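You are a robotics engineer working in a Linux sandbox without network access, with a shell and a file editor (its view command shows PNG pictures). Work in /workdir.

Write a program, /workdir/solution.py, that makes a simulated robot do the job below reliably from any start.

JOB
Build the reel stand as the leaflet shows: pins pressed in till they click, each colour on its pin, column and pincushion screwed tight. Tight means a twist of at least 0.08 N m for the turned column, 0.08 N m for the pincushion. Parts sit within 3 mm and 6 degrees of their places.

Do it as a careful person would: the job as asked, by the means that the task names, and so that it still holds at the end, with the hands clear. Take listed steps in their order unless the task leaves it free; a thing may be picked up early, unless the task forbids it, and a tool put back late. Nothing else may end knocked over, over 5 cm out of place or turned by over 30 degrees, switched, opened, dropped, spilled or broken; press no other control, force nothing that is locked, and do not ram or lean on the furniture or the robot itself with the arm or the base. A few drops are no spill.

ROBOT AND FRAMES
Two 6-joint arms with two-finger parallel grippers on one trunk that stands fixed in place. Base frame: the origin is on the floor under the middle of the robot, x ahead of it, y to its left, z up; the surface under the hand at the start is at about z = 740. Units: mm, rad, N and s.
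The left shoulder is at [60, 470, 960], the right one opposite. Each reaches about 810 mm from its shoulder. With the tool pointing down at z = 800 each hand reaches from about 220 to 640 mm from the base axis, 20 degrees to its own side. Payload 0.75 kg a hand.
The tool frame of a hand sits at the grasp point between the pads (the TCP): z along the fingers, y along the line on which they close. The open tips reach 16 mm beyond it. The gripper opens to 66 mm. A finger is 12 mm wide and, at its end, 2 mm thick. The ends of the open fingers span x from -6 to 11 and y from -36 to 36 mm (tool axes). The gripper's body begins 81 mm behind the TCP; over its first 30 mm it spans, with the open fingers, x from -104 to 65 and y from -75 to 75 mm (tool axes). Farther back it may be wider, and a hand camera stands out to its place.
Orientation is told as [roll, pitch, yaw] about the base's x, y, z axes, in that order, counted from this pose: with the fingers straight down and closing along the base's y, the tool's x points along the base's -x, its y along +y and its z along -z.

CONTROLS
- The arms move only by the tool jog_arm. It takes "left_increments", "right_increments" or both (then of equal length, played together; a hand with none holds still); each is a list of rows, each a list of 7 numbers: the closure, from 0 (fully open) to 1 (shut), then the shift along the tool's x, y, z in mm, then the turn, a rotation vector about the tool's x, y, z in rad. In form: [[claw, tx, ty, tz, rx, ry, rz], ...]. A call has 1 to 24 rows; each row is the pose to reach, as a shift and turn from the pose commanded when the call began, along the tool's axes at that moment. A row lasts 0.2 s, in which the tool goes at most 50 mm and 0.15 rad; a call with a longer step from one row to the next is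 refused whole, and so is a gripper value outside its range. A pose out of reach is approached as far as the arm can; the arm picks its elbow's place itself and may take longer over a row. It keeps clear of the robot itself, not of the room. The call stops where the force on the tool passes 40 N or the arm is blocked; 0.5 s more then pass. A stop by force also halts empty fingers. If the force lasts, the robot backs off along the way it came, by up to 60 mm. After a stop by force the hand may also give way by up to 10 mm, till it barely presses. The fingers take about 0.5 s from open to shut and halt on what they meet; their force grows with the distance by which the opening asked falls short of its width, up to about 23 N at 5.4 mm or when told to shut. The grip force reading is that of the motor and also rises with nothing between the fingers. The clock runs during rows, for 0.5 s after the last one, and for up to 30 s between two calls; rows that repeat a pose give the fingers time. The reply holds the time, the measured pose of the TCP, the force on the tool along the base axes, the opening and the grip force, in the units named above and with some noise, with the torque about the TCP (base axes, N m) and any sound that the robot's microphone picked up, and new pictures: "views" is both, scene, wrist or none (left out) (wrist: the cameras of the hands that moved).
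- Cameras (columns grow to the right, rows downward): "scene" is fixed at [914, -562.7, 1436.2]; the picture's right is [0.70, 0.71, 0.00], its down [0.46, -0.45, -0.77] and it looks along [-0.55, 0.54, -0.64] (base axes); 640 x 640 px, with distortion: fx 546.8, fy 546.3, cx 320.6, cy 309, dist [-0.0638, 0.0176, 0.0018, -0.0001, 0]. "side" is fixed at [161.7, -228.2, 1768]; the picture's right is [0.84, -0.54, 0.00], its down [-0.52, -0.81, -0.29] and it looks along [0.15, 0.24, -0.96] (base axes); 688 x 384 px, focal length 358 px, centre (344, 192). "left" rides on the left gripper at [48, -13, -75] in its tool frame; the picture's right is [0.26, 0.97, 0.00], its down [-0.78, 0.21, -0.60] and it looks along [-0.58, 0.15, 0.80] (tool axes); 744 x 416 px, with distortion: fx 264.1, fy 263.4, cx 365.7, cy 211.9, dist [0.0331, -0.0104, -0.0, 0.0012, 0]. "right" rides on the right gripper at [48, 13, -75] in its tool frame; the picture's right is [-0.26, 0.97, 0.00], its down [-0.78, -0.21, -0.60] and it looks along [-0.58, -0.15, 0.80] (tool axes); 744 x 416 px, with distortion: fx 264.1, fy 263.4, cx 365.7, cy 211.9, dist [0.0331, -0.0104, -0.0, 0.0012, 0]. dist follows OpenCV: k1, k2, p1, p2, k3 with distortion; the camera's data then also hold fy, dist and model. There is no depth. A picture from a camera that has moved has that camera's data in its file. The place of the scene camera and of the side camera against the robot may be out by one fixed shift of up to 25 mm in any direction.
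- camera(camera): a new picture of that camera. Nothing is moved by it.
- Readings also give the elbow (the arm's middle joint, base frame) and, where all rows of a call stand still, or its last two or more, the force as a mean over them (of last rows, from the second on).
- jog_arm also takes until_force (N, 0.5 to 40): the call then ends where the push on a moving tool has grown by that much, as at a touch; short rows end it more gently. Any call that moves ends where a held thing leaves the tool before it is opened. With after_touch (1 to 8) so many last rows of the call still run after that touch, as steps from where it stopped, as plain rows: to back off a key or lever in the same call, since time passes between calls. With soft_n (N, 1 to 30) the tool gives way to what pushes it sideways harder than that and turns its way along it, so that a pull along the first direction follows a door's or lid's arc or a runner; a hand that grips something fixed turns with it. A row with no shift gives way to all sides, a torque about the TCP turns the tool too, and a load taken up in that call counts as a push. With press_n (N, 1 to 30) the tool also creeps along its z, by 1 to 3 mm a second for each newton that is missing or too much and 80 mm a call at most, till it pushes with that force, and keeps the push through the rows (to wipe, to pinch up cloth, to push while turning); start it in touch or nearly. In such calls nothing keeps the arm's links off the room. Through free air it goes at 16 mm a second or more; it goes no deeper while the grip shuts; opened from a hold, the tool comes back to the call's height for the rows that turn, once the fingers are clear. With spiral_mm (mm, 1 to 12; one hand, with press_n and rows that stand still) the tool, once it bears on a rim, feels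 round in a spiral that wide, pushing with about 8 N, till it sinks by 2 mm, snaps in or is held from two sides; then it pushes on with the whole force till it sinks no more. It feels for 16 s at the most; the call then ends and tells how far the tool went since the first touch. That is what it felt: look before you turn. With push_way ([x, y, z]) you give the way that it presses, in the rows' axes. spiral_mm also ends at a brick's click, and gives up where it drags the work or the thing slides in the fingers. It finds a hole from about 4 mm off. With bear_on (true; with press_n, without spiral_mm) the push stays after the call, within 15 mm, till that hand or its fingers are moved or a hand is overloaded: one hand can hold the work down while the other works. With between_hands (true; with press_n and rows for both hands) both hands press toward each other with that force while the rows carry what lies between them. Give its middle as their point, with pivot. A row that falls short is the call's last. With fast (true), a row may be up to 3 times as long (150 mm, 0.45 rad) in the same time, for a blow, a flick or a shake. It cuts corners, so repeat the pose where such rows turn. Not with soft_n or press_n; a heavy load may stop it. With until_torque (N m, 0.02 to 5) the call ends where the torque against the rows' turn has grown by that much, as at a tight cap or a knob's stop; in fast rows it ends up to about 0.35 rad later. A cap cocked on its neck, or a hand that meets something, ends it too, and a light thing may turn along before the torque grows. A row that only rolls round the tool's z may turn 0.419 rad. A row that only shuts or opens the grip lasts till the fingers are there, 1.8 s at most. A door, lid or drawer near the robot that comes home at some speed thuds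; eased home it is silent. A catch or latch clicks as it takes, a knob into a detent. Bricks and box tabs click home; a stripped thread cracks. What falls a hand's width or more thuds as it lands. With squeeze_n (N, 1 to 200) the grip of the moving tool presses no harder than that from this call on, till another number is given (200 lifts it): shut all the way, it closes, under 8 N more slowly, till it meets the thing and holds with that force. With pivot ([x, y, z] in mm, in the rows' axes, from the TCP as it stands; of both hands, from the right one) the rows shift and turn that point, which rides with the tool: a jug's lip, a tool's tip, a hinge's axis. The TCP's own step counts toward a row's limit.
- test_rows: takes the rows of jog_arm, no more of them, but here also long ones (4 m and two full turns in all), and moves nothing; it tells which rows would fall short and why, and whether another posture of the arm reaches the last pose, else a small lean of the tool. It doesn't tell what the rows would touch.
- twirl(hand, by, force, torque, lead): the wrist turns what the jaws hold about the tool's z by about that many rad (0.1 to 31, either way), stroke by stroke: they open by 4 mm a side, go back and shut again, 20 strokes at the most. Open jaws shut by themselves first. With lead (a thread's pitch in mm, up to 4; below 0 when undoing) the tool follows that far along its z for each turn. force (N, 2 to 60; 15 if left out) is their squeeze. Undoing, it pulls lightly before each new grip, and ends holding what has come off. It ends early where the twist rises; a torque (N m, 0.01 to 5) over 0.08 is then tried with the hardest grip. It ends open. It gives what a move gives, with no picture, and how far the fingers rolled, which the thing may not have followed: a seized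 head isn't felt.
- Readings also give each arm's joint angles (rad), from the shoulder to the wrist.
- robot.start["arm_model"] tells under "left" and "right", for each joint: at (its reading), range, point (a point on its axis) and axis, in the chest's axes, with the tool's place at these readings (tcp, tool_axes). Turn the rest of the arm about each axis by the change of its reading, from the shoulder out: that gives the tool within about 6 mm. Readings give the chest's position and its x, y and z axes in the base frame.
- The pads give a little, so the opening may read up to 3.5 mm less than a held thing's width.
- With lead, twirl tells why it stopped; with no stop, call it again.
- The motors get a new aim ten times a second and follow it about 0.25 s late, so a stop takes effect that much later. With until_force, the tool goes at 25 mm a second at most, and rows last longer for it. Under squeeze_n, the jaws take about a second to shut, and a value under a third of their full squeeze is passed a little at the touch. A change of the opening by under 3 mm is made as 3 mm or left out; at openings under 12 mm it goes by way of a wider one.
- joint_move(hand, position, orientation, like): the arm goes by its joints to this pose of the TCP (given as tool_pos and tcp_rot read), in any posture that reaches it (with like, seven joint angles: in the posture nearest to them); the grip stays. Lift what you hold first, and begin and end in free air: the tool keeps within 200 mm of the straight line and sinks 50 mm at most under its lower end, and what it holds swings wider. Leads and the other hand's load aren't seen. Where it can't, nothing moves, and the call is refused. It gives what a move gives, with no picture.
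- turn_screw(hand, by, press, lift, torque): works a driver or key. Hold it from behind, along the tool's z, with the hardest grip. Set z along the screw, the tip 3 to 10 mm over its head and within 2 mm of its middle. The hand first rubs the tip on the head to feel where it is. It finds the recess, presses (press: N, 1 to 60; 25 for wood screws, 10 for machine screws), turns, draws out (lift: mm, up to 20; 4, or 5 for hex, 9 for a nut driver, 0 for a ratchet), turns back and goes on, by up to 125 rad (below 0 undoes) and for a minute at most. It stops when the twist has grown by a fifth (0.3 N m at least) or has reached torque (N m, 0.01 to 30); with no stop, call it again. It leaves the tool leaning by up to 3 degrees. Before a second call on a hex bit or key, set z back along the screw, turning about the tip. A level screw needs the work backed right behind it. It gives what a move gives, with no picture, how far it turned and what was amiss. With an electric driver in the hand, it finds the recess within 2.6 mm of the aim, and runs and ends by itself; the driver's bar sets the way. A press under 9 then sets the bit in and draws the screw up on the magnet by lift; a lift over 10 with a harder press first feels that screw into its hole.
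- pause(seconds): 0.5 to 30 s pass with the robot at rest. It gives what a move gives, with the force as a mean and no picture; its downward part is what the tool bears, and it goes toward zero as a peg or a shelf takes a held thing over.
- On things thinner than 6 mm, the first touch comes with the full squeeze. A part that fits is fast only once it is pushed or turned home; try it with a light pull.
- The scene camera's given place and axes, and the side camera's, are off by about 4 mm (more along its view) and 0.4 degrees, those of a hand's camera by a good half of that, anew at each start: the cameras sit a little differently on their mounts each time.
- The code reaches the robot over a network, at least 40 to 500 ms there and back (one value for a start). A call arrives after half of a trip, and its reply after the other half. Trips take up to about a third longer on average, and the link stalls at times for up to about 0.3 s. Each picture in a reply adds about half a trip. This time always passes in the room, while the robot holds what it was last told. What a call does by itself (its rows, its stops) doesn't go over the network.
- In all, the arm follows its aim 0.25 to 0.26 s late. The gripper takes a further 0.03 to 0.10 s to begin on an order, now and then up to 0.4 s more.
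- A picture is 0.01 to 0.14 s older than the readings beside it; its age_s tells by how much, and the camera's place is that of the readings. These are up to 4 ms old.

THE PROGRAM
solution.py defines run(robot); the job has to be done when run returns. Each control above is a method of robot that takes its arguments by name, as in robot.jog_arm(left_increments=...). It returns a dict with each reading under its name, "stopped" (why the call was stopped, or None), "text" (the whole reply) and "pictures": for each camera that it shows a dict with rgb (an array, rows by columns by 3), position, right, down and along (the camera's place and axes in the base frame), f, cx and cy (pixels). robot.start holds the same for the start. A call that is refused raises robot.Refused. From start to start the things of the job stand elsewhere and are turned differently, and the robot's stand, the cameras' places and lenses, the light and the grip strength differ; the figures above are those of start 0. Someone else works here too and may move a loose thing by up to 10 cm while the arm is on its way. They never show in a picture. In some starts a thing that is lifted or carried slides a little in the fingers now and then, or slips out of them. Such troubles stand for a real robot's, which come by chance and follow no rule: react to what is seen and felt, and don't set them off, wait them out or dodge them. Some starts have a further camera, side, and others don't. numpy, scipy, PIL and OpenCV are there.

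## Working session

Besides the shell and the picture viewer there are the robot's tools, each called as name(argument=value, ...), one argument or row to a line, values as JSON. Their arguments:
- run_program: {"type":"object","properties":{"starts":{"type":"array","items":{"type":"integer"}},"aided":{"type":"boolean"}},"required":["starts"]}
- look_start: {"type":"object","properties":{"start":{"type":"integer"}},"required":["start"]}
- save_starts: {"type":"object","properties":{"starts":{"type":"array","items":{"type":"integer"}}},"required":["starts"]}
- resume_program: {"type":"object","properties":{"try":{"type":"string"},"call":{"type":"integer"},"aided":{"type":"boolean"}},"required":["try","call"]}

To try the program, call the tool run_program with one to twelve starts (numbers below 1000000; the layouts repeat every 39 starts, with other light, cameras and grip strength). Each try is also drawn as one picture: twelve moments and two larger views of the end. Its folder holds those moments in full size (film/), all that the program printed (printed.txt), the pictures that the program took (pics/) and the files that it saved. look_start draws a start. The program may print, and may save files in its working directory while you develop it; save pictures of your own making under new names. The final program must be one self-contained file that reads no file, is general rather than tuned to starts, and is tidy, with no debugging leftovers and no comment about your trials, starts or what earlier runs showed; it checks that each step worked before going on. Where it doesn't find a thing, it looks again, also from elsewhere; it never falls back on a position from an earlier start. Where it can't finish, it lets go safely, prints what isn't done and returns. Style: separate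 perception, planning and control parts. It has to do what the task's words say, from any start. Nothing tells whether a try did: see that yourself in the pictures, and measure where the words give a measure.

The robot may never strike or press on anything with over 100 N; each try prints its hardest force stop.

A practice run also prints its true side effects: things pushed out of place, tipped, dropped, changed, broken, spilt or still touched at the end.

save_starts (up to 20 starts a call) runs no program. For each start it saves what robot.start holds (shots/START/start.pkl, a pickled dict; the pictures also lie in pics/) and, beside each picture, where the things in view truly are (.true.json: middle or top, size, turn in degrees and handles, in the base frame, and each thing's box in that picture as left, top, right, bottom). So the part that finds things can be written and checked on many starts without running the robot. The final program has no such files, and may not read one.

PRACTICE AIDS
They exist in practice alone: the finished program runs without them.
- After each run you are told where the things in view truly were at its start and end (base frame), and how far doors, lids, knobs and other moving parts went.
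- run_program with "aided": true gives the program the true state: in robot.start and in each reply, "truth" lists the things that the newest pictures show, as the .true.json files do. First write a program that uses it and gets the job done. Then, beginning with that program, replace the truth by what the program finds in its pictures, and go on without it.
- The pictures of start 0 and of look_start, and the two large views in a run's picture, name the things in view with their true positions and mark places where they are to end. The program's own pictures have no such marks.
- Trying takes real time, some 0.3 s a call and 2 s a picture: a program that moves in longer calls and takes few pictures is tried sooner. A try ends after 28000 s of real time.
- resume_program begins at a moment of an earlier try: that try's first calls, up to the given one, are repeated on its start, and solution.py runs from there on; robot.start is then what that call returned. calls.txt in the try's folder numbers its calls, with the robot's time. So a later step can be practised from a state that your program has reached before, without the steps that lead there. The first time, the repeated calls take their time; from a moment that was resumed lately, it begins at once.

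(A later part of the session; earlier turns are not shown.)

run_program(
  starts=[322,323,324,325,326,327,328,329,330,331,332,333],
  aided=false,
)

```text
start 322: the program ran to its end; ended at 1496 s after 562 calls; force stops 0; side effects: none; picture: runs/035_start322/film.png
truly, at the start (base frame, mm): large reel middle [358.0, 308.0, 764.0], turned -101.0 degrees; large reel middle [271.0, -82.0, 764.0], turned -56.0 degrees; large reel middle [487.0, 36.0, 767.0], turned -120.0 degrees; large reel middle [319.0, 194.0, 767.0], turned -128.0 degrees; small reel middle [328.0, -436.0, 760.0], turned -6.0 degrees; small reel middle [405.0, -300.0, 760.0], turned -74.0 degrees; small reel middle [452.0, -277.0, 760.0], turned 56.0 degrees; upper tier middle [521.0, -418.0, 765.0], turned 105.0 degrees; silver thimble middle [275.0, -182.0, 751.0], turned -151.0 degrees; reel pin middle [543.0, 225.0, 774.0], turned -90.0 degrees; reel pin middle [543.0, 170.0, 774.0], turned -90.0 degrees; reel pin middle [543.0, 115.0, 774.0], turned -90.0 degrees; reel pin middle [543.0, 60.0, 774.0], turned -90.0 degrees; turned column middle [548.0, -230.0, 807.0], turned -90.0 degrees; pincushion middle [379.0, -92.0, 766.0], turned 178.0 degrees; stand parts board middle [448.0, -90.0, 749.0], turned -90.0 degrees
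truly, at the end (base frame, mm): large reel middle [447.0, -46.0, 793.0], turned 113.0 degrees; large reel middle [447.0, -136.0, 793.0], turned 0.0 degrees; large reel middle [537.0, -136.0, 793.0], turned -97.0 degrees; large reel middle [536.0, -46.0, 793.0], turned -37.0 degrees; small reel middle [465.0, -65.0, 858.0], turned -122.0 degrees; small reel middle [466.0, -117.0, 858.0], turned -16.0 degrees; small reel middle [517.0, -116.0, 858.0], turned 63.0 degrees; upper tier middle [491.0, -91.0, 857.0], turned -90.0 degrees; silver thimble middle [517.0, -65.0, 855.0], turned 121.0 degrees; reel pin middle [447.0, -46.0, 791.0], turned -165.0 degrees; reel pin middle [447.0, -136.0, 791.0], turned 167.0 degrees; reel pin middle [537.0, -46.0, 791.0], turned -164.0 degrees; reel pin middle [537.0, -136.0, 791.0], turned -137.0 degrees; turned column middle [492.0, -91.0, 824.0], turned 49.0 degrees; pincushion middle [492.0, -91.0, 896.0], turned 151.0 degrees; teal stitched napkin middle [636.0, 502.0, 741.0], its own corners [[768.0, 381.0, 741.0], [759.0, 625.0, 742.0], [512.0, 618.0, 741.0], [521.0, 375.0, 743.0]], 100% lying open
pink reel: the pink reel is not where it was
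The reel stand is built.

start 323: the program ran to its end; ended at 1557 s after 573 calls; force stops 0; side effects: none; picture: runs/035_start323/film.png
truly, at the start (base frame, mm): large reel middle [425.0, 127.0, 767.0], turned -146.0 degrees; large reel middle [485.0, 107.0, 767.0], turned 6.0 degrees; large reel middle [300.0, 150.0, 767.0], turned 165.0 degrees; large reel middle [446.0, 190.0, 767.0], turned 20.0 degrees; small reel middle [405.0, -334.0, 760.0], turned -115.0 degrees; small reel middle [525.0, -303.0, 760.0], turned 113.0 degrees; small reel middle [298.0, -202.0, 760.0], turned -107.0 degrees; upper tier middle [489.0, -409.0, 765.0], turned 95.0 degrees; silver thimble middle [429.0, -275.0, 757.0], turned 17.0 degrees; reel pin middle [543.0, 225.0, 774.0], turned -90.0 degrees; reel pin middle [543.0, 170.0, 774.0], turned -90.0 degrees; reel pin middle [543.0, 115.0, 774.0], turned -90.0 degrees; reel pin middle [543.0, 60.0, 774.0], turned -90.0 degrees; turned column middle [548.0, -230.0, 807.0], turned -90.0 degrees; pincushion middle [361.0, -106.0, 766.0], turned -3.0 degrees; stand parts board middle [448.0, -90.0, 749.0], turned -90.0 degrees
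truly, at the end (base frame, mm): large reel middle [447.0, -46.0, 793.0], turned -130.0 degrees; large reel middle [447.0, -137.0, 793.0], turned 64.0 degrees; large reel middle [537.0, -136.0, 793.0], turned 132.0 degrees; large reel middle [537.0, -46.0, 793.0], turned 157.0 degrees; small reel middle [466.0, -65.0, 858.0], turned 142.0 degrees; small reel middle [466.0, -117.0, 858.0], turned 142.0 degrees; small reel middle [518.0, -117.0, 858.0], turned 117.0 degrees; upper tier middle [492.0, -91.0, 857.0], turned -89.0 degrees; silver thimble middle [517.0, -64.0, 855.0], turned 94.0 degrees; reel pin middle [447.0, -46.0, 791.0], turned -76.0 degrees; reel pin middle [447.0, -136.0, 791.0], turned -123.0 degrees; reel pin middle [537.0, -136.0, 791.0], turned -138.0 degrees; reel pin middle [537.0, -46.0, 790.0], turned -33.0 degrees; turned column middle [492.0, -91.0, 824.0], turned 17.0 degrees; pincushion middle [492.0, -91.0, 896.0], turned -25.0 degrees; teal stitched napkin middle [636.0, 502.0, 741.0], its own corners [[768.0, 380.0, 741.0], [759.0, 624.0, 742.0], [513.0, 618.0, 741.0], [521.0, 374.0, 743.0]], 100% lying open
green reel: the left arm was stopped: stopped in row 11 (left hand): the held thing left the tool; the commanded pose is now the measured one
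The reel stand is built.

start 324: the program ran to its end; ended at 1476 s after 582 calls; force stops 0; side effects: none; picture: runs/035_start324/film.png
truly, at the start (base frame, mm): large reel middle [436.0, 181.0, 767.0], turned -174.0 degrees; large reel middle [388.0, 322.0, 767.0], turned 78.0 degrees; large reel middle [286.0, 353.0, 764.0], turned 64.0 degrees; large reel middle [272.0, 247.0, 767.0], turned 90.0 degrees; small reel middle [399.0, -350.0, 760.0], turned -165.0 degrees; small reel middle [387.0, -286.0, 760.0], turned -78.0 degrees; small reel middle [282.0, 63.0, 760.0], turned 109.0 degrees; upper tier middle [544.0, -348.0, 765.0], turned -78.0 degrees; silver thimble middle [269.0, 117.0, 757.0], turned -88.0 degrees; reel pin middle [493.0, 275.0, 774.0], turned -90.0 degrees; reel pin middle [493.0, 220.0, 774.0], turned -90.0 degrees; reel pin middle [493.0, 165.0, 774.0], turned -90.0 degrees; reel pin middle [493.0, 110.0, 774.0], turned -90.0 degrees; turned column middle [498.0, -180.0, 807.0], turned -90.0 degrees; pincushion middle [335.0, 128.0, 766.0], turned -175.0 degrees; stand parts board middle [398.0, -40.0, 749.0], turned -90.0 degrees
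truly, at the end (base frame, mm): large reel middle [396.0, 5.0, 793.0], turned 171.0 degrees; large reel middle [397.0, -85.0, 793.0], turned -39.0 degrees; large reel middle [487.0, -86.0, 793.0], turned -91.0 degrees; large reel middle [487.0, 4.0, 793.0], turned -164.0 degrees; small reel middle [416.0, -14.0, 858.0], turned -159.0 degrees; small reel middle [417.0, -67.0, 858.0], turned -76.0 degrees; small reel middle [469.0, -66.0, 858.0], turned 111.0 degrees; upper tier middle [442.0, -40.0, 857.0], turned -89.0 degrees; silver thimble middle [468.0, -13.0, 855.0], turned -147.0 degrees; reel pin middle [397.0, 5.0, 791.0], turned -135.0 degrees; reel pin middle [397.0, -85.0, 791.0], turned -160.0 degrees; reel pin middle [487.0, 5.0, 791.0], turned -59.0 degrees; reel pin middle [487.0, -85.0, 790.0], turned 171.0 degrees; turned column middle [442.0, -40.0, 824.0], turned -16.0 degrees; pincushion middle [442.0, -40.0, 896.0], turned 104.0 degrees; teal stitched napkin middle [586.0, 552.0, 741.0], its own corners [[718.0, 431.0, 741.0], [709.0, 675.0, 742.0], [462.0, 668.0, 741.0], [471.0, 424.0, 743.0]], 100% lying open
The reel stand is built.

start 325: the program ran to its end; ended at 1438 s after 542 calls; force stops 0; side effects: none; picture: runs/035_start325/film.png
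truly, at the start (base frame, mm): large reel middle [325.0, -33.0, 767.0], turned 15.0 degrees; large reel middle [311.0, 75.0, 767.0], turned -110.0 degrees; large reel middle [335.0, -99.0, 767.0], turned 28.0 degrees; large reel middle [280.0, 186.0, 765.0], turned -145.0 degrees; small reel middle [585.0, -416.0, 760.0], turned -130.0 degrees; small reel middle [424.0, -512.0, 760.0], turned 155.0 degrees; small reel middle [418.0, -288.0, 760.0], turned -38.0 degrees; upper tier middle [455.0, -402.0, 765.0], turned -55.0 degrees; silver thimble middle [491.0, -251.0, 757.0], turned 55.0 degrees; reel pin middle [543.0, 175.0, 774.0], turned -90.0 degrees; reel pin middle [543.0, 120.0, 774.0], turned -90.0 degrees; reel pin middle [543.0, 65.0, 774.0], turned -90.0 degrees; reel pin middle [543.0, 10.0, 774.0], turned -90.0 degrees; turned column middle [548.0, -280.0, 807.0], turned -90.0 degrees; pincushion middle [462.0, -14.0, 766.0], turned 124.0 degrees; stand parts board middle [448.0, -140.0, 749.0], turned -90.0 degrees
truly, at the end (base frame, mm): large reel middle [448.0, -96.0, 793.0], turned 0.0 degrees; large reel middle [448.0, -186.0, 793.0], turned -140.0 degrees; large reel middle [538.0, -186.0, 793.0], turned -1.0 degrees; large reel middle [538.0, -95.0, 793.0], turned -20.0 degrees; small reel middle [467.0, -115.0, 858.0], turned -55.0 degrees; small reel middle [468.0, -166.0, 858.0], turned -161.0 degrees; small reel middle [519.0, -166.0, 858.0], turned -127.0 degrees; upper tier middle [493.0, -141.0, 857.0], turned -90.0 degrees; silver thimble middle [520.0, -116.0, 855.0], turned 10.0 degrees; reel pin middle [448.0, -96.0, 791.0], turned -180.0 degrees; reel pin middle [538.0, -96.0, 791.0], turned -151.0 degrees; turned column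 middle [493.0, -141.0, 824.0], turned 44.0 degrees; pincushion middle [493.0, -141.0, 896.0], turned 112.0 degrees; stand parts board middle [448.0, -140.0, 749.0], turned -90.0 degrees; teal stitched napkin middle [636.0, 452.0, 741.0], its own corners [[768.0, 330.0, 741.0], [759.0, 574.0, 742.0], [513.0, 568.0, 741.0], [521.0, 324.0, 743.0]], 100% lying open; stand foot middle [493.0, -141.0, 760.0], turned -90.0 degrees
The reel stand is built.

start 326: the program ran to its end; ended at 1448 s after 530 calls; force stops 0; side effects: none; picture: runs/035_start326/film.png
truly, at the start (base frame, mm): large reel middle [401.0, 205.0, 767.0], turned -54.0 degrees; large reel middle [504.0, 117.0, 767.0], turned -104.0 degrees; large reel middle [318.0, 239.0, 767.0], turned -47.0 degrees; large reel middle [312.0, 94.0, 767.0], turned -105.0 degrees; small reel middle [315.0, -425.0, 760.0], turned -72.0 degrees; small reel middle [294.0, -306.0, 760.0], turned 5.0 degrees; small reel middle [421.0, -239.0, 760.0], turned 24.0 degrees; upper tier middle [474.0, -367.0, 765.0], turned -34.0 degrees; silver thimble middle [388.0, 90.0, 757.0], turned -95.0 degrees; reel pin middle [543.0, 225.0, 774.0], turned -90.0 degrees; reel pin middle [543.0, 170.0, 774.0], turned -90.0 degrees; reel pin middle [543.0, 115.0, 774.0], turned -90.0 degrees; reel pin middle [543.0, 60.0, 774.0], turned -90.0 degrees; turned column middle [548.0, -230.0, 807.0], turned -90.0 degrees; pincushion middle [350.0, -29.0, 766.0], turned 76.0 degrees; stand parts board middle [448.0, -90.0, 749.0], turned -90.0 degrees
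truly, at the end (base frame, mm): large reel middle [448.0, -45.0, 793.0], turned -135.0 degrees; large reel middle [447.0, -135.0, 793.0], turned 150.0 degrees; large reel middle [537.0, -135.0, 793.0], turned -152.0 degrees; large reel middle [537.0, -45.0, 793.0], turned -113.0 degrees; small reel middle [468.0, -65.0, 858.0], turned 91.0 degrees; small reel middle [467.0, -116.0, 858.0], turned 126.0 degrees; small reel middle [519.0, -117.0, 858.0], turned 38.0 degrees; upper tier middle [493.0, -90.0, 857.0], turned -91.0 degrees; silver thimble middle [520.0, -64.0, 855.0], turned -110.0 degrees; reel pin middle [447.0, -135.0, 791.0], turned -49.0 degrees; reel pin middle [538.0, -45.0, 791.0], turned -165.0 degrees; reel pin middle [448.0, -45.0, 791.0], turned -150.0 degrees; reel pin middle [537.0, -135.0, 791.0], turned -165.0 degrees; turned column middle [493.0, -90.0, 824.0], turned 45.0 degrees; pincushion middle [493.0, -90.0, 896.0], turned 9.0 degrees; teal stitched napkin middle [636.0, 502.0, 741.0], its own corners [[768.0, 381.0, 741.0], [759.0, 625.0, 742.0], [512.0, 618.0, 741.0], [521.0, 375.0, 743.0]], 100% lying open
The reel stand is built.

start 327: the program ran to its end; ended at 843 s after 334 calls; force stops 0; side effects: none; picture: runs/035_start327/film.png
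truly, at the start (base frame, mm): large reel middle [484.0, 50.0, 767.0], turned -146.0 degrees; large reel middle [272.0, -100.0, 764.0], turned -61.0 degrees; large reel middle [319.0, -31.0, 767.0], turned -149.0 degrees; large reel middle [506.0, 235.0, 767.0], turned 176.0 degrees; small reel middle [395.0, -432.0, 760.0], turned -40.0 degrees; small reel middle [411.0, -282.0, 760.0], turned 43.0 degrees; small reel middle [358.0, -190.0, 760.0], turned 26.0 degrees; upper tier middle [552.0, -422.0, 765.0], turned -116.0 degrees; silver thimble middle [441.0, -228.0, 757.0], turned 136.0 degrees; reel pin middle [543.0, 225.0, 774.0], turned -90.0 degrees; reel pin middle [543.0, 170.0, 774.0], turned -90.0 degrees; reel pin middle [543.0, 115.0, 774.0], turned -90.0 degrees; reel pin middle [543.0, 60.0, 774.0], turned -90.0 degrees; turned column middle [548.0, -230.0, 807.0], turned -90.0 degrees; pincushion middle [342.0, 57.0, 766.0], turned -124.0 degrees; stand parts board middle [448.0, -90.0, 749.0], turned -90.0 degrees
truly, at the end (base frame, mm): large reel middle [484.0, 50.0, 767.0], turned -146.0 degrees; large reel middle [272.0, -100.0, 764.0], turned -61.0 degrees; large reel middle [319.0, -31.0, 767.0], turned -149.0 degrees; large reel middle [506.0, 235.0, 767.0], turned 176.0 degrees; small reel middle [395.0, -432.0, 760.0], turned -40.0 degrees; small reel middle [411.0, -282.0, 760.0], turned 43.0 degrees; small reel middle [358.0, -190.0, 760.0], turned 26.0 degrees; upper tier middle [552.0, -422.0, 765.0], turned -117.0 degrees; silver thimble middle [441.0, -228.0, 757.0], turned 136.0 degrees; reel pin middle [449.0, -135.0, 791.0], turned -126.0 degrees; reel pin middle [539.0, -45.0, 791.0], turned -161.0 degrees; reel pin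 middle [539.0, -135.0, 791.0], turned -136.0 degrees; reel pin middle [541.0, -142.0, 775.0], turned -71.0 degrees; turned column middle [548.0, -230.0, 807.0], turned -90.0 degrees; pincushion middle [342.0, 57.0, 766.0], turned -124.0 degrees; teal stitched napkin middle [636.0, 502.0, 741.0], its own corners [[768.0, 380.0, 741.0], [759.0, 624.0, 742.0], [513.0, 618.0, 741.0], [521.0, 374.0, 743.0]], 100% lying open
pin for the blue reel: the pin 1 is not where it was
pin for the red reel: no grip brings the pin 1 to its place
pin for the red reel: no grip brings the pin 1 to its place
pin for the red reel: no grip brings the pin 1 to its place
pin for the red reel: no grip brings the pin 1 to its place
pin for the red reel: no grip brings the pin 1 to its place
pin for the red reel: no grip brings the pin 1 to its place
pin for the red reel: no grip brings the pin 1 to its place
pin for the red reel: no grip brings the pin 1 to its place
Not done: pin for the red reel, column, blue reel, green reel, yellow reel, red reel, check of the large reels, upper tier, turn of the bare tier, orange reel, purple reel, pink reel, thimble, check of the loaded tier, turn of the loaded tier, pincushion, check of the whole

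start 328: the program ran to its end; ended at 628 s after 240 calls; force stops 0; side effects: none; picture: runs/035_start328/film.png
truly, at the start (base frame, mm): large reel middle [320.0, -30.0, 767.0], turned -81.0 degrees; large reel middle [405.0, 177.0, 767.0], turned -13.0 degrees; large reel middle [301.0, 262.0, 767.0], turned 62.0 degrees; large reel middle [291.0, 156.0, 767.0], turned -165.0 degrees; small reel middle [631.0, -388.0, 751.0], turned -94.0 degrees; small reel middle [414.0, -281.0, 760.0], turned -74.0 degrees; small reel middle [313.0, -168.0, 760.0], turned -60.0 degrees; upper tier middle [507.0, -447.0, 765.0], turned 105.0 degrees; silver thimble middle [307.0, -211.0, 757.0], turned 149.0 degrees; reel pin middle [543.0, 225.0, 774.0], turned -90.0 degrees; reel pin middle [543.0, 170.0, 774.0], turned -90.0 degrees; reel pin middle [543.0, 115.0, 774.0], turned -90.0 degrees; reel pin middle [543.0, 60.0, 774.0], turned -90.0 degrees; turned column middle [548.0, -230.0, 807.0], turned -90.0 degrees; pincushion middle [438.0, 82.0, 766.0], turned 176.0 degrees; stand parts board middle [448.0, -90.0, 749.0], turned -90.0 degrees
truly, at the end (base frame, mm): large reel middle [320.0, -30.0, 767.0], turned -81.0 degrees; large reel middle [405.0, 177.0, 767.0], turned -13.0 degrees; large reel middle [301.0, 262.0, 767.0], turned 62.0 degrees; large reel middle [291.0, 156.0, 767.0], turned -165.0 degrees; small reel middle [631.0, -388.0, 751.0], turned -94.0 degrees; small reel middle [414.0, -281.0, 760.0], turned -74.0 degrees; small reel middle [313.0, -168.0, 760.0], turned -60.0 degrees; upper tier middle [507.0, -447.0, 765.0], turned 105.0 degrees; silver thimble middle [307.0, -211.0, 757.0], turned 149.0 degrees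; reel pin middle [448.0, -136.0, 791.0], turned -163.0 degrees; reel pin middle [538.0, -45.0, 791.0], turned -59.0 degrees; reel pin middle [584.0, -20.0, 753.0], turned 73.0 degrees; reel pin middle [538.0, -135.0, 791.0], turned -119.0 degrees; turned column middle [548.0, -230.0, 807.0], turned -90.0 degrees; pincushion middle [438.0, 82.0, 766.0], turned 176.0 degrees; teal stitched napkin middle [636.0, 502.0, 741.0], its own corners [[768.0, 380.0, 741.0], [759.0, 624.0, 742.0], [513.0, 618.0, 741.0], [521.0, 374.0, 743.0]], 100% lying open
pin for the green reel: the pin 4 is not where it was
pin for the red reel: no grip brings the pin 4 to its place
pin for the red reel: no grip brings the pin 4 to its place
pin for the red reel: no grip brings the pin 4 to its place
pin for the red reel: no grip brings the pin 4 to its place
pin for the red reel: no grip brings the pin 4 to its place
pin for the red reel: no grip brings the pin 4 to its place
pin for the red reel: the pin 4 is not where it was
pin for the red reel: no grip brings the pin 4 to its place
Not done: pin for the red reel, column, blue reel, green reel, yellow reel, red reel, check of the large reels, upper tier, turn of the bare tier, orange reel, purple reel, pink reel, thimble, check of the loaded tier, turn of the loaded tier, pincushion, check of the whole

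start 329: the program ran to its end; ended at 1528 s after 551 calls; force stops 0; side effects: none; picture: runs/035_start329/film.png
truly, at the start (base frame, mm): large reel middle [332.0, 143.0, 767.0], turned 95.0 degrees; large reel middle [431.0, 123.0, 767.0], turned 97.0 degrees; large reel middle [493.0, -70.0, 767.0], turned -114.0 degrees; large reel middle [278.0, 34.0, 765.0], turned -130.0 degrees; small reel middle [467.0, -564.0, 760.0], turned -118.0 degrees; small reel middle [563.0, -517.0, 760.0], turned 74.0 degrees; small reel middle [306.0, -152.0, 760.0], turned 169.0 degrees; upper tier middle [447.0, -454.0, 765.0], turned 116.0 degrees; silver thimble middle [623.0, -348.0, 749.0], turned -90.0 degrees; reel pin middle [543.0, 125.0, 774.0], turned -90.0 degrees; reel pin middle [543.0, 70.0, 774.0], turned -90.0 degrees; reel pin middle [543.0, 15.0, 774.0], turned -90.0 degrees; reel pin middle [543.0, -40.0, 774.0], turned -90.0 degrees; turned column middle [548.0, -330.0, 807.0], turned -90.0 degrees; pincushion middle [342.0, -214.0, 766.0], turned 125.0 degrees; stand parts board middle [448.0, -190.0, 749.0], turned -90.0 degrees
truly, at the end (base frame, mm): large reel middle [448.0, -146.0, 793.0], turned 35.0 degrees; large reel middle [448.0, -236.0, 793.0], turned 6.0 degrees; large reel middle [537.0, -236.0, 793.0], turned -114.0 degrees; large reel middle [537.0, -146.0, 793.0], turned 77.0 degrees; small reel middle [468.0, -165.0, 858.0], turned -167.0 degrees; small reel middle [467.0, -217.0, 858.0], turned 96.0 degrees; small reel middle [519.0, -217.0, 858.0], turned 113.0 degrees; upper tier middle [493.0, -191.0, 857.0], turned -91.0 degrees; silver thimble middle [519.0, -166.0, 855.0], turned 135.0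 degrees; reel pin middle [447.0, -146.0, 790.0], turned -76.0 degrees; reel pin middle [447.0, -236.0, 791.0], turned 166.0 degrees; reel pin middle [538.0, -146.0, 791.0], turned -162.0 degrees; reel pin middle [537.0, -236.0, 791.0], turned -151.0 degrees; turned column middle [493.0, -191.0, 824.0], turned 75.0 degrees; pincushion middle [493.0, -191.0, 896.0], turned 74.0 degrees; stand parts board middle [448.0, -190.0, 749.0], turned -90.0 degrees
The reel stand is built.

start 330: the program ran to its end; ended at 1425 s after 534 calls; force stops 0; side effects: none; picture: runs/035_start330/film.png
truly, at the start (base frame, mm): large reel middle [358.0, 45.0, 767.0], turned 145.0 degrees; large reel middle [410.0, -250.0, 767.0], turned -75.0 degrees; large reel middle [275.0, 105.0, 764.0], turned 175.0 degrees; large reel middle [493.0, 64.0, 767.0], turned -126.0 degrees; small reel middle [331.0, -535.0, 754.0], turned -57.0 degrees; small reel middle [294.0, -360.0, 760.0], turned 162.0 degrees; small reel middle [628.0, -251.0, 751.0], turned 83.0 degrees; upper tier middle [499.0, -439.0, 765.0], turned -176.0 degrees; silver thimble middle [331.0, -303.0, 757.0], turned 88.0 degrees; reel pin middle [543.0, 175.0, 774.0], turned -90.0 degrees; reel pin middle [543.0, 120.0, 774.0], turned -90.0 degrees; reel pin middle [543.0, 65.0, 774.0], turned -90.0 degrees; reel pin middle [543.0, 10.0, 774.0], turned -90.0 degrees; turned column middle [548.0, -280.0, 807.0], turned -90.0 degrees; pincushion middle [353.0, -59.0, 766.0], turned 92.0 degrees; stand parts board middle [448.0, -140.0, 749.0], turned -90.0 degrees
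truly, at the end (base frame, mm): large reel middle [448.0, -96.0, 793.0], turned 130.0 degrees; large reel middle [448.0, -186.0, 793.0], turned -84.0 degrees; large reel middle [538.0, -186.0, 793.0], turned 54.0 degrees; large reel middle [538.0, -97.0, 793.0], turned -112.0 degrees; small reel middle [467.0, -114.0, 858.0], turned -159.0 degrees; small reel middle [467.0, -166.0, 858.0], turned -154.0 degrees; small reel middle [519.0, -167.0, 858.0], turned -69.0 degrees; upper tier middle [493.0, -141.0, 857.0], turned -91.0 degrees; silver thimble middle [519.0, -115.0, 855.0], turned -152.0 degrees; reel pin middle [448.0, -96.0, 791.0], turned -61.0 degrees; reel pin middle [448.0, -186.0, 791.0], turned -60.0 degrees; reel pin middle [538.0, -96.0, 791.0], turned -89.0 degrees; reel pin middle [538.0, -186.0, 791.0], turned -135.0 degrees; turned column middle [493.0, -141.0, 824.0], turned 45.0 degrees; pincushion middle [493.0, -141.0, 896.0], turned 73.0 degrees; stand parts board middle [448.0, -140.0, 749.0], turned -90.0 degrees
upper tier: the upper tier is not where it was
The reel stand is built.

start 331: the program ran to its end; ended at 1552 s after 557 calls; force stops 0; side effects: none; picture: runs/035_start331/film.png
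truly, at the start (base frame, mm): large reel middle [273.0, -65.0, 764.0], turned 95.0 degrees; large reel middle [304.0, 25.0, 767.0], turned 6.0 degrees; large reel middle [472.0, 60.0, 767.0], turned 122.0 degrees; large reel middle [401.0, 95.0, 767.0], turned 51.0 degrees; small reel middle [362.0, -532.0, 754.0], turned -73.0 degrees; small reel middle [294.0, -398.0, 760.0], turned 116.0 degrees; small reel middle [603.0, -285.0, 760.0], turned -5.0 degrees; upper tier middle [522.0, -500.0, 765.0], turned -23.0 degrees; silver thimble middle [297.0, -240.0, 757.0], turned 27.0 degrees; reel pin middle [543.0, 175.0, 774.0], turned -90.0 degrees; reel pin middle [543.0, 120.0, 774.0], turned -90.0 degrees; reel pin middle [543.0, 65.0, 774.0], turned -90.0 degrees; reel pin middle [543.0, 10.0, 774.0], turned -90.0 degrees; turned column middle [548.0, -280.0, 807.0], turned -90.0 degrees; pincushion middle [371.0, -46.0, 766.0], turned 81.0 degrees; stand parts board middle [448.0, -140.0, 749.0], turned -90.0 degrees
truly, at the end (base frame, mm): large reel middle [447.0, -96.0, 793.0], turned -38.0 degrees; large reel middle [447.0, -187.0, 793.0], turned -24.0 degrees; large reel middle [537.0, -187.0, 793.0], turned 135.0 degrees; large reel middle [537.0, -97.0, 793.0], turned 21.0 degrees; small reel middle [465.0, -116.0, 858.0], turned 65.0 degrees; small reel middle [467.0, -168.0, 858.0], turned 179.0 degrees; small reel middle [518.0, -167.0, 858.0], turned -4.0 degrees; upper tier middle [492.0, -142.0, 857.0], turned -89.0 degrees; silver thimble middle [517.0, -115.0, 855.0], turned 151.0 degrees; reel pin middle [447.0, -97.0, 790.0], turned -175.0 degrees; reel pin middle [537.0, -97.0, 791.0], turned -151.0 degrees; reel pin middle [537.0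, -187.0, 791.0], turned -116.0 degrees; turned column middle [492.0, -142.0, 824.0], turned 45.0 degrees; pincushion middle [492.0, -142.0, 896.0], turned 61.0 degrees; stand parts board middle [448.0, -141.0, 749.0], turned -90.0 degrees; teal stitched napkin middle [636.0, 452.0, 741.0], its own corners [[768.0, 330.0, 741.0], [759.0, 574.0, 742.0], [513.0, 568.0, 741.0], [521.0, 324.0, 743.0]], 100% lying open
The reel stand is built.

start 332: the program ran to its end; ended at 1649 s after 531 calls; force stops 0; side effects: none; picture: runs/035_start332/film.png
truly, at the start (base frame, mm): large reel middle [278.0, 105.0, 767.0], turned 43.0 degrees; large reel middle [373.0, 128.0, 767.0], turned -141.0 degrees; large reel middle [276.0, -151.0, 767.0], turned 121.0 degrees; large reel middle [326.0, 197.0, 767.0], turned 70.0 degrees; small reel middle [423.0, -374.0, 760.0], turned -28.0 degrees; small reel middle [350.0, -439.0, 760.0], turned -11.0 degrees; small reel middle [281.0, -228.0, 760.0], turned -128.0 degrees; upper tier middle [488.0, -495.0, 765.0], turned 9.0 degrees; silver thimble middle [451.0, 1.0, 757.0], turned -43.0 degrees; reel pin middle [493.0, 175.0, 774.0], turned -90.0 degrees; reel pin middle [493.0, 120.0, 774.0], turned -90.0 degrees; reel pin middle [493.0, 65.0, 774.0], turned -90.0 degrees; reel pin middle [493.0, 10.0, 774.0], turned -90.0 degrees; turned column middle [498.0, -280.0, 807.0], turned -90.0 degrees; pincushion middle [319.0, -63.0, 766.0], turned 88.0 degrees; stand parts board middle [398.0, -140.0, 749.0], turned -90.0 degrees
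truly, at the end (base frame, mm): large reel middle [398.0, -96.0, 793.0], turned 13.0 degrees; large reel middle [398.0, -186.0, 793.0], turned 144.0 degrees; large reel middle [487.0, -186.0, 793.0], turned 106.0 degrees; large reel middle [488.0, -96.0, 793.0], turned 143.0 degrees; small reel middle [417.0, -116.0, 858.0], turned -43.0 degrees; small reel middle [417.0, -167.0, 858.0], turned 19.0 degrees; small reel middle [470.0, -167.0, 858.0], turned 143.0 degrees; upper tier middle [443.0, -141.0, 857.0], turned -90.0 degrees; silver thimble middle [469.0, -115.0, 855.0], turned 1.0 degrees; reel pin middle [397.0, -186.0, 791.0], turned -76.0 degrees; reel pin middle [488.0, -96.0, 790.0], turned -152.0 degrees; reel pin middle [487.0, -186.0, 791.0], turned -137.0 degrees; turned column middle [442.0, -141.0, 824.0], turned 60.0 degrees; pincushion middle [442.0, -141.0, 896.0], turned 66.0 degrees; teal stitched napkin middle [586.0, 452.0, 741.0], its own corners [[718.0, 330.0, 741.0], [709.0, 574.0, 742.0], [463.0, 568.0, 741.0], [471.0, 324.0, 743.0]], 100% lying open; stand parts board middle [398.0, -140.0, 749.0], turned -90.0 degrees
orange reel: the orange reel is not where it was
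The reel stand is built.

start 333: the program ran to its end; ended at 1454 s after 548 calls; force stops 0; side effects: none; picture: runs/035_start333/film.png
truly, at the start (base frame, mm): large reel middle [447.0, 9.0, 767.0], turned 91.0 degrees; large reel middle [220.0, 101.0, 764.0], turned 105.0 degrees; large reel middle [352.0, 7.0, 767.0], turned 96.0 degrees; large reel middle [280.0, 29.0, 767.0], turned 153.0 degrees; small reel middle [350.0, -530.0, 760.0], turned -70.0 degrees; small reel middle [303.0, -446.0, 760.0], turned -74.0 degrees; small reel middle [358.0, -338.0, 760.0], turned -52.0 degrees; upper tier middle [485.0, -420.0, 765.0], turned -104.0 degrees; silver thimble middle [295.0, -343.0, 757.0], turned 2.0 degrees; reel pin middle [493.0, 125.0, 774.0], turned -90.0 degrees; reel pin middle [493.0, 70.0, 774.0], turned -90.0 degrees; reel pin middle [493.0, 15.0, 774.0], turned -90.0 degrees; reel pin middle [493.0, -40.0, 774.0], turned -90.0 degrees; turned column middle [498.0, -330.0, 807.0], turned -90.0 degrees; pincushion middle [317.0, -97.0, 766.0], turned 136.0 degrees; stand parts board middle [398.0, -190.0, 749.0], turned -90.0 degrees
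truly, at the end (base frame, mm): large reel middle [398.0, -146.0, 793.0], turned 92.0 degrees; large reel middle [398.0, -235.0, 793.0], turned 102.0 degrees; large reel middle [488.0, -237.0, 793.0], turned 66.0 degrees; large reel middle [488.0, -146.0, 793.0], turned 123.0 degrees; small reel middle [417.0, -165.0, 858.0], turned 34.0 degrees; small reel middle [417.0, -217.0, 858.0], turned -24.0 degrees; small reel middle [469.0, -217.0, 858.0], turned -69.0 degrees; upper tier middle [443.0, -191.0, 857.0], turned -90.0 degrees; silver thimble middle [468.0, -165.0, 855.0], turned 32.0 degrees; reel pin middle [398.0, -146.0, 791.0], turned -26.0 degrees; reel pin middle [398.0, -236.0, 791.0], turned 135.0 degrees; reel pin middle [488.0, -146.0, 791.0], turned -27.0 degrees; turned column middle [443.0, -191.0, 824.0], turned 60.0 degrees; pincushion middle [443.0, -191.0, 896.0], turned 118.0 degrees; stand parts board middle [398.0, -190.0, 749.0], turned -90.0 degrees; stand foot middle [443.0, -191.0, 760.0], turned -90.0 degrees
yellow reel: the yellow reel is nowhere to be seen
upper tier: the right arm was stopped: stopped in row 6 (right hand): the held thing left the tool; the commanded pose is now the measured one
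The reel stand is built.
```

```bash
cd /workdir; ls runs/035_start327 runs/035_start327/pics | head -80; head -80 runs/035_start327/calls.txt | cut -c1-220
```

```text
runs/035_start327:
calls.txt
film
film.png
pics
printed.txt
solution.py

runs/035_start327/pics:
000_left.json
000_left.png
000_right.json
000_right.png
000_scene.json
000_scene.png
000_side.json
000_side.png
001_scene.json
001_scene.png
004_scene.json
004_scene.png
005_left.json
005_left.png
006_left.json
006_left.png
008_left.json
008_left.png
009_left.json
009_left.png
012_right.json
012_right.png
014_right.json
014_right.png
015_right.json
015_right.png
017_right.json
017_right.png
020_left.json
020_left.png
022_left.json
022_left.png
023_left.json
023_left.png
025_left.json
025_left.png
027_left.json
027_left.png
029_left.json
029_left.png
030_left.json
030_left.png
040_left.json
040_left.png
041_left.json
041_left.png
049_left.json
049_left.png
050_left.json
050_left.png
055_left.json
055_left.png
056_left.json
056_left.png
065_left.json
065_left.png
066_left.json
066_left.png
080_left.json
080_left.png
082_right.json
082_right.png
084_right.json
084_right.png
085_right.json
085_right.png
087_right.json
087_right.png
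088_right.json
088_right.png
090_right.json
1 0.2 s camera
2 2.6 s joint_move
3 4.3 s joint_move
4 4.5 s camera
5 9.1 s jog_arm
6 11.9 s jog_arm
7 15.2 s jog_arm
8 18.0 s jog_arm
9 21.9 s jog_arm
10 25.1 s jog_arm
11 28.4 s jog_arm
12 32.9 s jog_arm
13 37.4 s jog_arm
14 70.1 s jog_arm
15 75.4 s jog_arm
16 78.1 s jog_arm
17 80.5 s jog_arm
18 82.0 s jog_arm
19 84.2 s jog_arm
20 86.3 s jog_arm
21 89.6 s jog_arm
22 92.1 s jog_arm
23 94.5 s jog_arm
24 96.6 s jog_arm
25 98.7 s jog_arm
26 100.7 s jog_arm
27 102.4 s jog_arm
28 104.0 s jog_arm
29 106.1 s jog_arm
30 108.7 s jog_arm
31 111.1 s jog_arm
32 113.2 s jog_arm
33 115.2 s jog_arm
34 116.9 s jog_arm
35 118.6 s jog_arm
36 120.6 s jog_arm
37 123.2 s jog_arm
38 125.6 s jog_arm
39 127.3 s jog_arm
40 128.9 s jog_arm
41 131.0 s jog_arm
42 133.5 s jog_arm
43 135.9 s jog_arm
44 138.0 s jog_arm
45 140.0 s jog_arm
46 141.7 s jog_arm
47 143.3 s jog_arm
48 145.0 s jog_arm
49 147.1 s jog_arm
50 149.6 s jog_arm
51 152.0 s jog_arm
52 154.3 s jog_arm
53 156.4 s jog_arm
54 158.5 s jog_arm
55 160.2 s jog_arm
56 161.8 s jog_arm
57 163.5 s jog_arm
58 165.1 s jog_arm
59 166.8 s jog_arm
60 168.5 s jog_arm
61 170.7 s jog_arm
62 177.1 s jog_arm
63 182.0 s jog_arm
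64 184.7 s jog_arm
65 186.2 s jog_arm
66 188.2 s jog_arm
67 190.3 s jog_arm
68 193.4 s jog_arm
69 195.8 s jog_arm
70 198.4 s jog_arm
71 200.4 s jog_arm
72 202.5 s jog_arm
73 204.6 s jog_arm
74 206.2 s jog_arm
75 207.9 s jog_arm
76 209.6 s jog_arm
77 211.6 s jog_arm
78 214.5 s jog_arm
79 216.9 s jog_arm
80 218.6 s jog_arm
```

View /workdir/runs/035_start327/film.png

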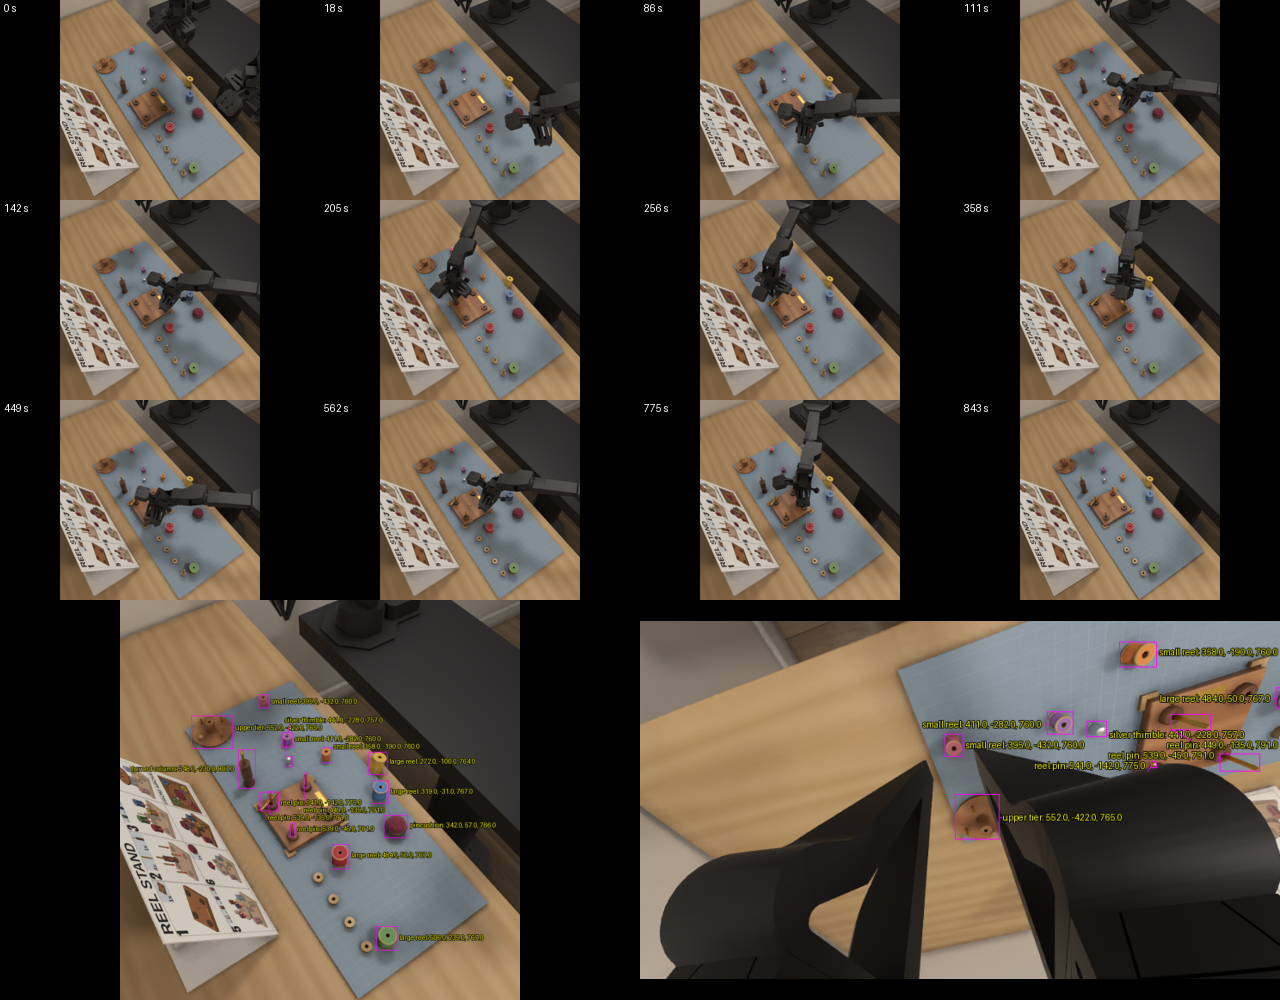

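```bash
cd /workdir; ls runs/035_start327/pics/*.png | xargs -n1 basename | tr '\n' ' ' | cut -c1-1500; echo; sed -n 80,135p runs/035_start327/calls.txt | awk '{printf "%s:%s ", $1,$2}'; echo; ls runs/035_start328/pics/*.png | xargs -n1 basename | tr '\n' ' ' | cut -c1-1800; cat dev/mont.py
```

```text
000_left.png 000_right.png 000_scene.png 000_side.png 001_scene.png 004_scene.png 005_left.png 006_left.png 008_left.png 009_left.png 012_right.png 014_right.png 015_right.png 017_right.png 020_left.png 022_left.png 023_left.png 025_left.png 027_left.png 029_left.png 030_left.png 040_left.png 041_left.png 049_left.png 050_left.png 055_left.png 056_left.png 065_left.png 066_left.png 080_left.png 082_right.png 084_right.png 085_right.png 087_right.png 088_right.png 090_right.png 099_right.png 100_right.png 105_right.png 106_right.png 118_right.png 119_right.png 120_right.png 121_right.png 122_right.png 123_right.png 128_right.png 133_right.png 134_right.png 137_left.png 138_left.png 139_left.png 140_left.png 142_left.png 144_left.png 145_left.png 152_left.png 153_left.png 165_left.png 167_right.png 169_right.png 170_right.png 171_right.png 173_right.png 174_right.png 175_right.png 185_right.png 186_right.png 187_right.png 194_right.png 204_left.png 205_left.png 206_left.png 207_left.png 209_left.png 210_left.png 211_left.png 224_left.png 228_right.png 229_right.png 230_right.png 231_right.png 237_right.png 248_left.png 249_left.png 251_left.png 252_left.png 253_left.png 254_left.png 256_left.png 257_left.png 258_left.png 265_left.png 266_left.png 273_left.png 275_right.png 276_right.png 278_right.png 279_right.png 280_right.png 281_right.png 283_right.png 284_right.png 285_right.png 291_right.png 292_right.png 300_right.png 301_right.png 308_right.png 309_right.png 318_right.pn

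80:218.6 81:220.2 82:222.3 83:225.0 84:227.4 85:229.5 86:231.6 87:233.6 88:235.3 89:236.9 90:238.6 91:240.2 92:241.9 93:244.2 94:246.6 95:248.8 96:251.1 97:253.3 98:255.6 99:257.1 100:258.7 101:260.8 102:265.3 103:267.2 104:269.8 105:270.7 106:274.6 107:278.4 108:289.7 109:294.4 110:297.1 111:299.5 112:300.9 113:303.2 114:305.2 115:309.0 116:311.4 117:313.9 118:315.9 119:318.0 120:319.7 121:321.3 122:323.4 123:325.9 124:328.4 125:330.4 126:332.5 127:334.6 128:336.2 129:337.9 130:339.6 131:341.3 132:343.0 133:344.6 134:346.9 135:353.3 
000_left.png 000_right.png 000_scene.png 000_side.png 001_scene.png 004_scene.png 005_left.png 006_left.png 008_left.png 009_left.png 012_right.png 014_right.png 015_right.png 017_right.png 018_right.png 020_right.png 023_left.png 025_left.png 026_left.png 027_left.png 029_left.png 031_left.png 033_left.png 034_left.png 043_left.png 045_left.png 057_left.png 061_right.png 062_right.png 064_right.png 066_right.png 067_right.png 069_right.png 080_right.png 082_right.png 083_right.png 092_left.png 094_left.png 095_left.png 096_left.png 098_left.png 099_left.png 101_left.png 109_left.png 110_left.png 118_left.png 119_left.png 128_left.png 132_left.png 135_left.png 138_left.png 139_left.png 140_left.png 141_left.png 143_left.png 144_left.png 146_left.png 157_left.png 160_right.png 161_right.png 163_right.png 164_right.png 174_left.png 175_left.png 176_left.png 177_left.png 179_left.png 180_left.png 181_left.png 188_left.png 189_left.png 197_left.png 200_right.png 201_right.png 202_right.png 204_right.png 206_right.png 207_right.png 208_right.png 215_right.png 216_right.png 218_right.png 228_right.png 231_right.png 236_right.png 237_right.png 242_right.png 244_right.png 249_right.png 251_right.png 255_right.png 256_right.png 261_right.png 263_right.png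 268_left.png 272_left.png 274_left.png 276_left.png 
import sys, cv2, numpy as np
# mont.py out x0 y0 x1 y1 scale cols files...
out=sys.argv[1]; x0,y0,x1,y1=map(int,sys.argv[2:6]); s=float(sys.argv[6]); cols=int(sys.argv[7]); ims=[]
for f in sys.argv[8:]:
    im=cv2.imread(f)[y0:y1,x0:x1]; im=cv2.resize(np.clip(im*1.4,0,255).astype(np.uint8),None,fx=s,fy=s,interpolation=cv2.INTER_CUBIC)
    cv2.putText(im,f.split('/')[-1][:-4],(4,16),0,.55,(0,255,0),1); ims.append(im)
while len(ims)%cols: ims.append(0*ims[0])
cv2.imwrite(out,np.vstack([np.hstack(ims[i:i+cols]) for i in range(0,len(ims),cols)]))
```

```bash
cd /workdir; p=runs/035_start327/pics; python dev/mont.py v/a.png 270 90 490 330 2 3 $p/065_left.png $p/066_left.png $p/080_left.png $p/084_right.png $p/085_right.png $p/087_right.png $p/088_right.png $p/090_right.png $p/099_right.png $p/100_right.png $p/105_right.png $p/106_right.png; cat $p/090_right.json | head -50 | tr -d '\n ' | cut -c1-800
```

```text
{"position":[474.4,-131.5,871.4],"right":[-0.0566,0.9983,-0.0129],"down":[0.6642,0.0473,0.7461],"along":[0.7454,0.0336,-0.6658],"f":264.1,"cx":365.7,"cy":211.9,"fy":263.4,"dist":[0.0331,-0.0104,-0.0,0.0012,0],"model":"radial","age_s":0.028}
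```

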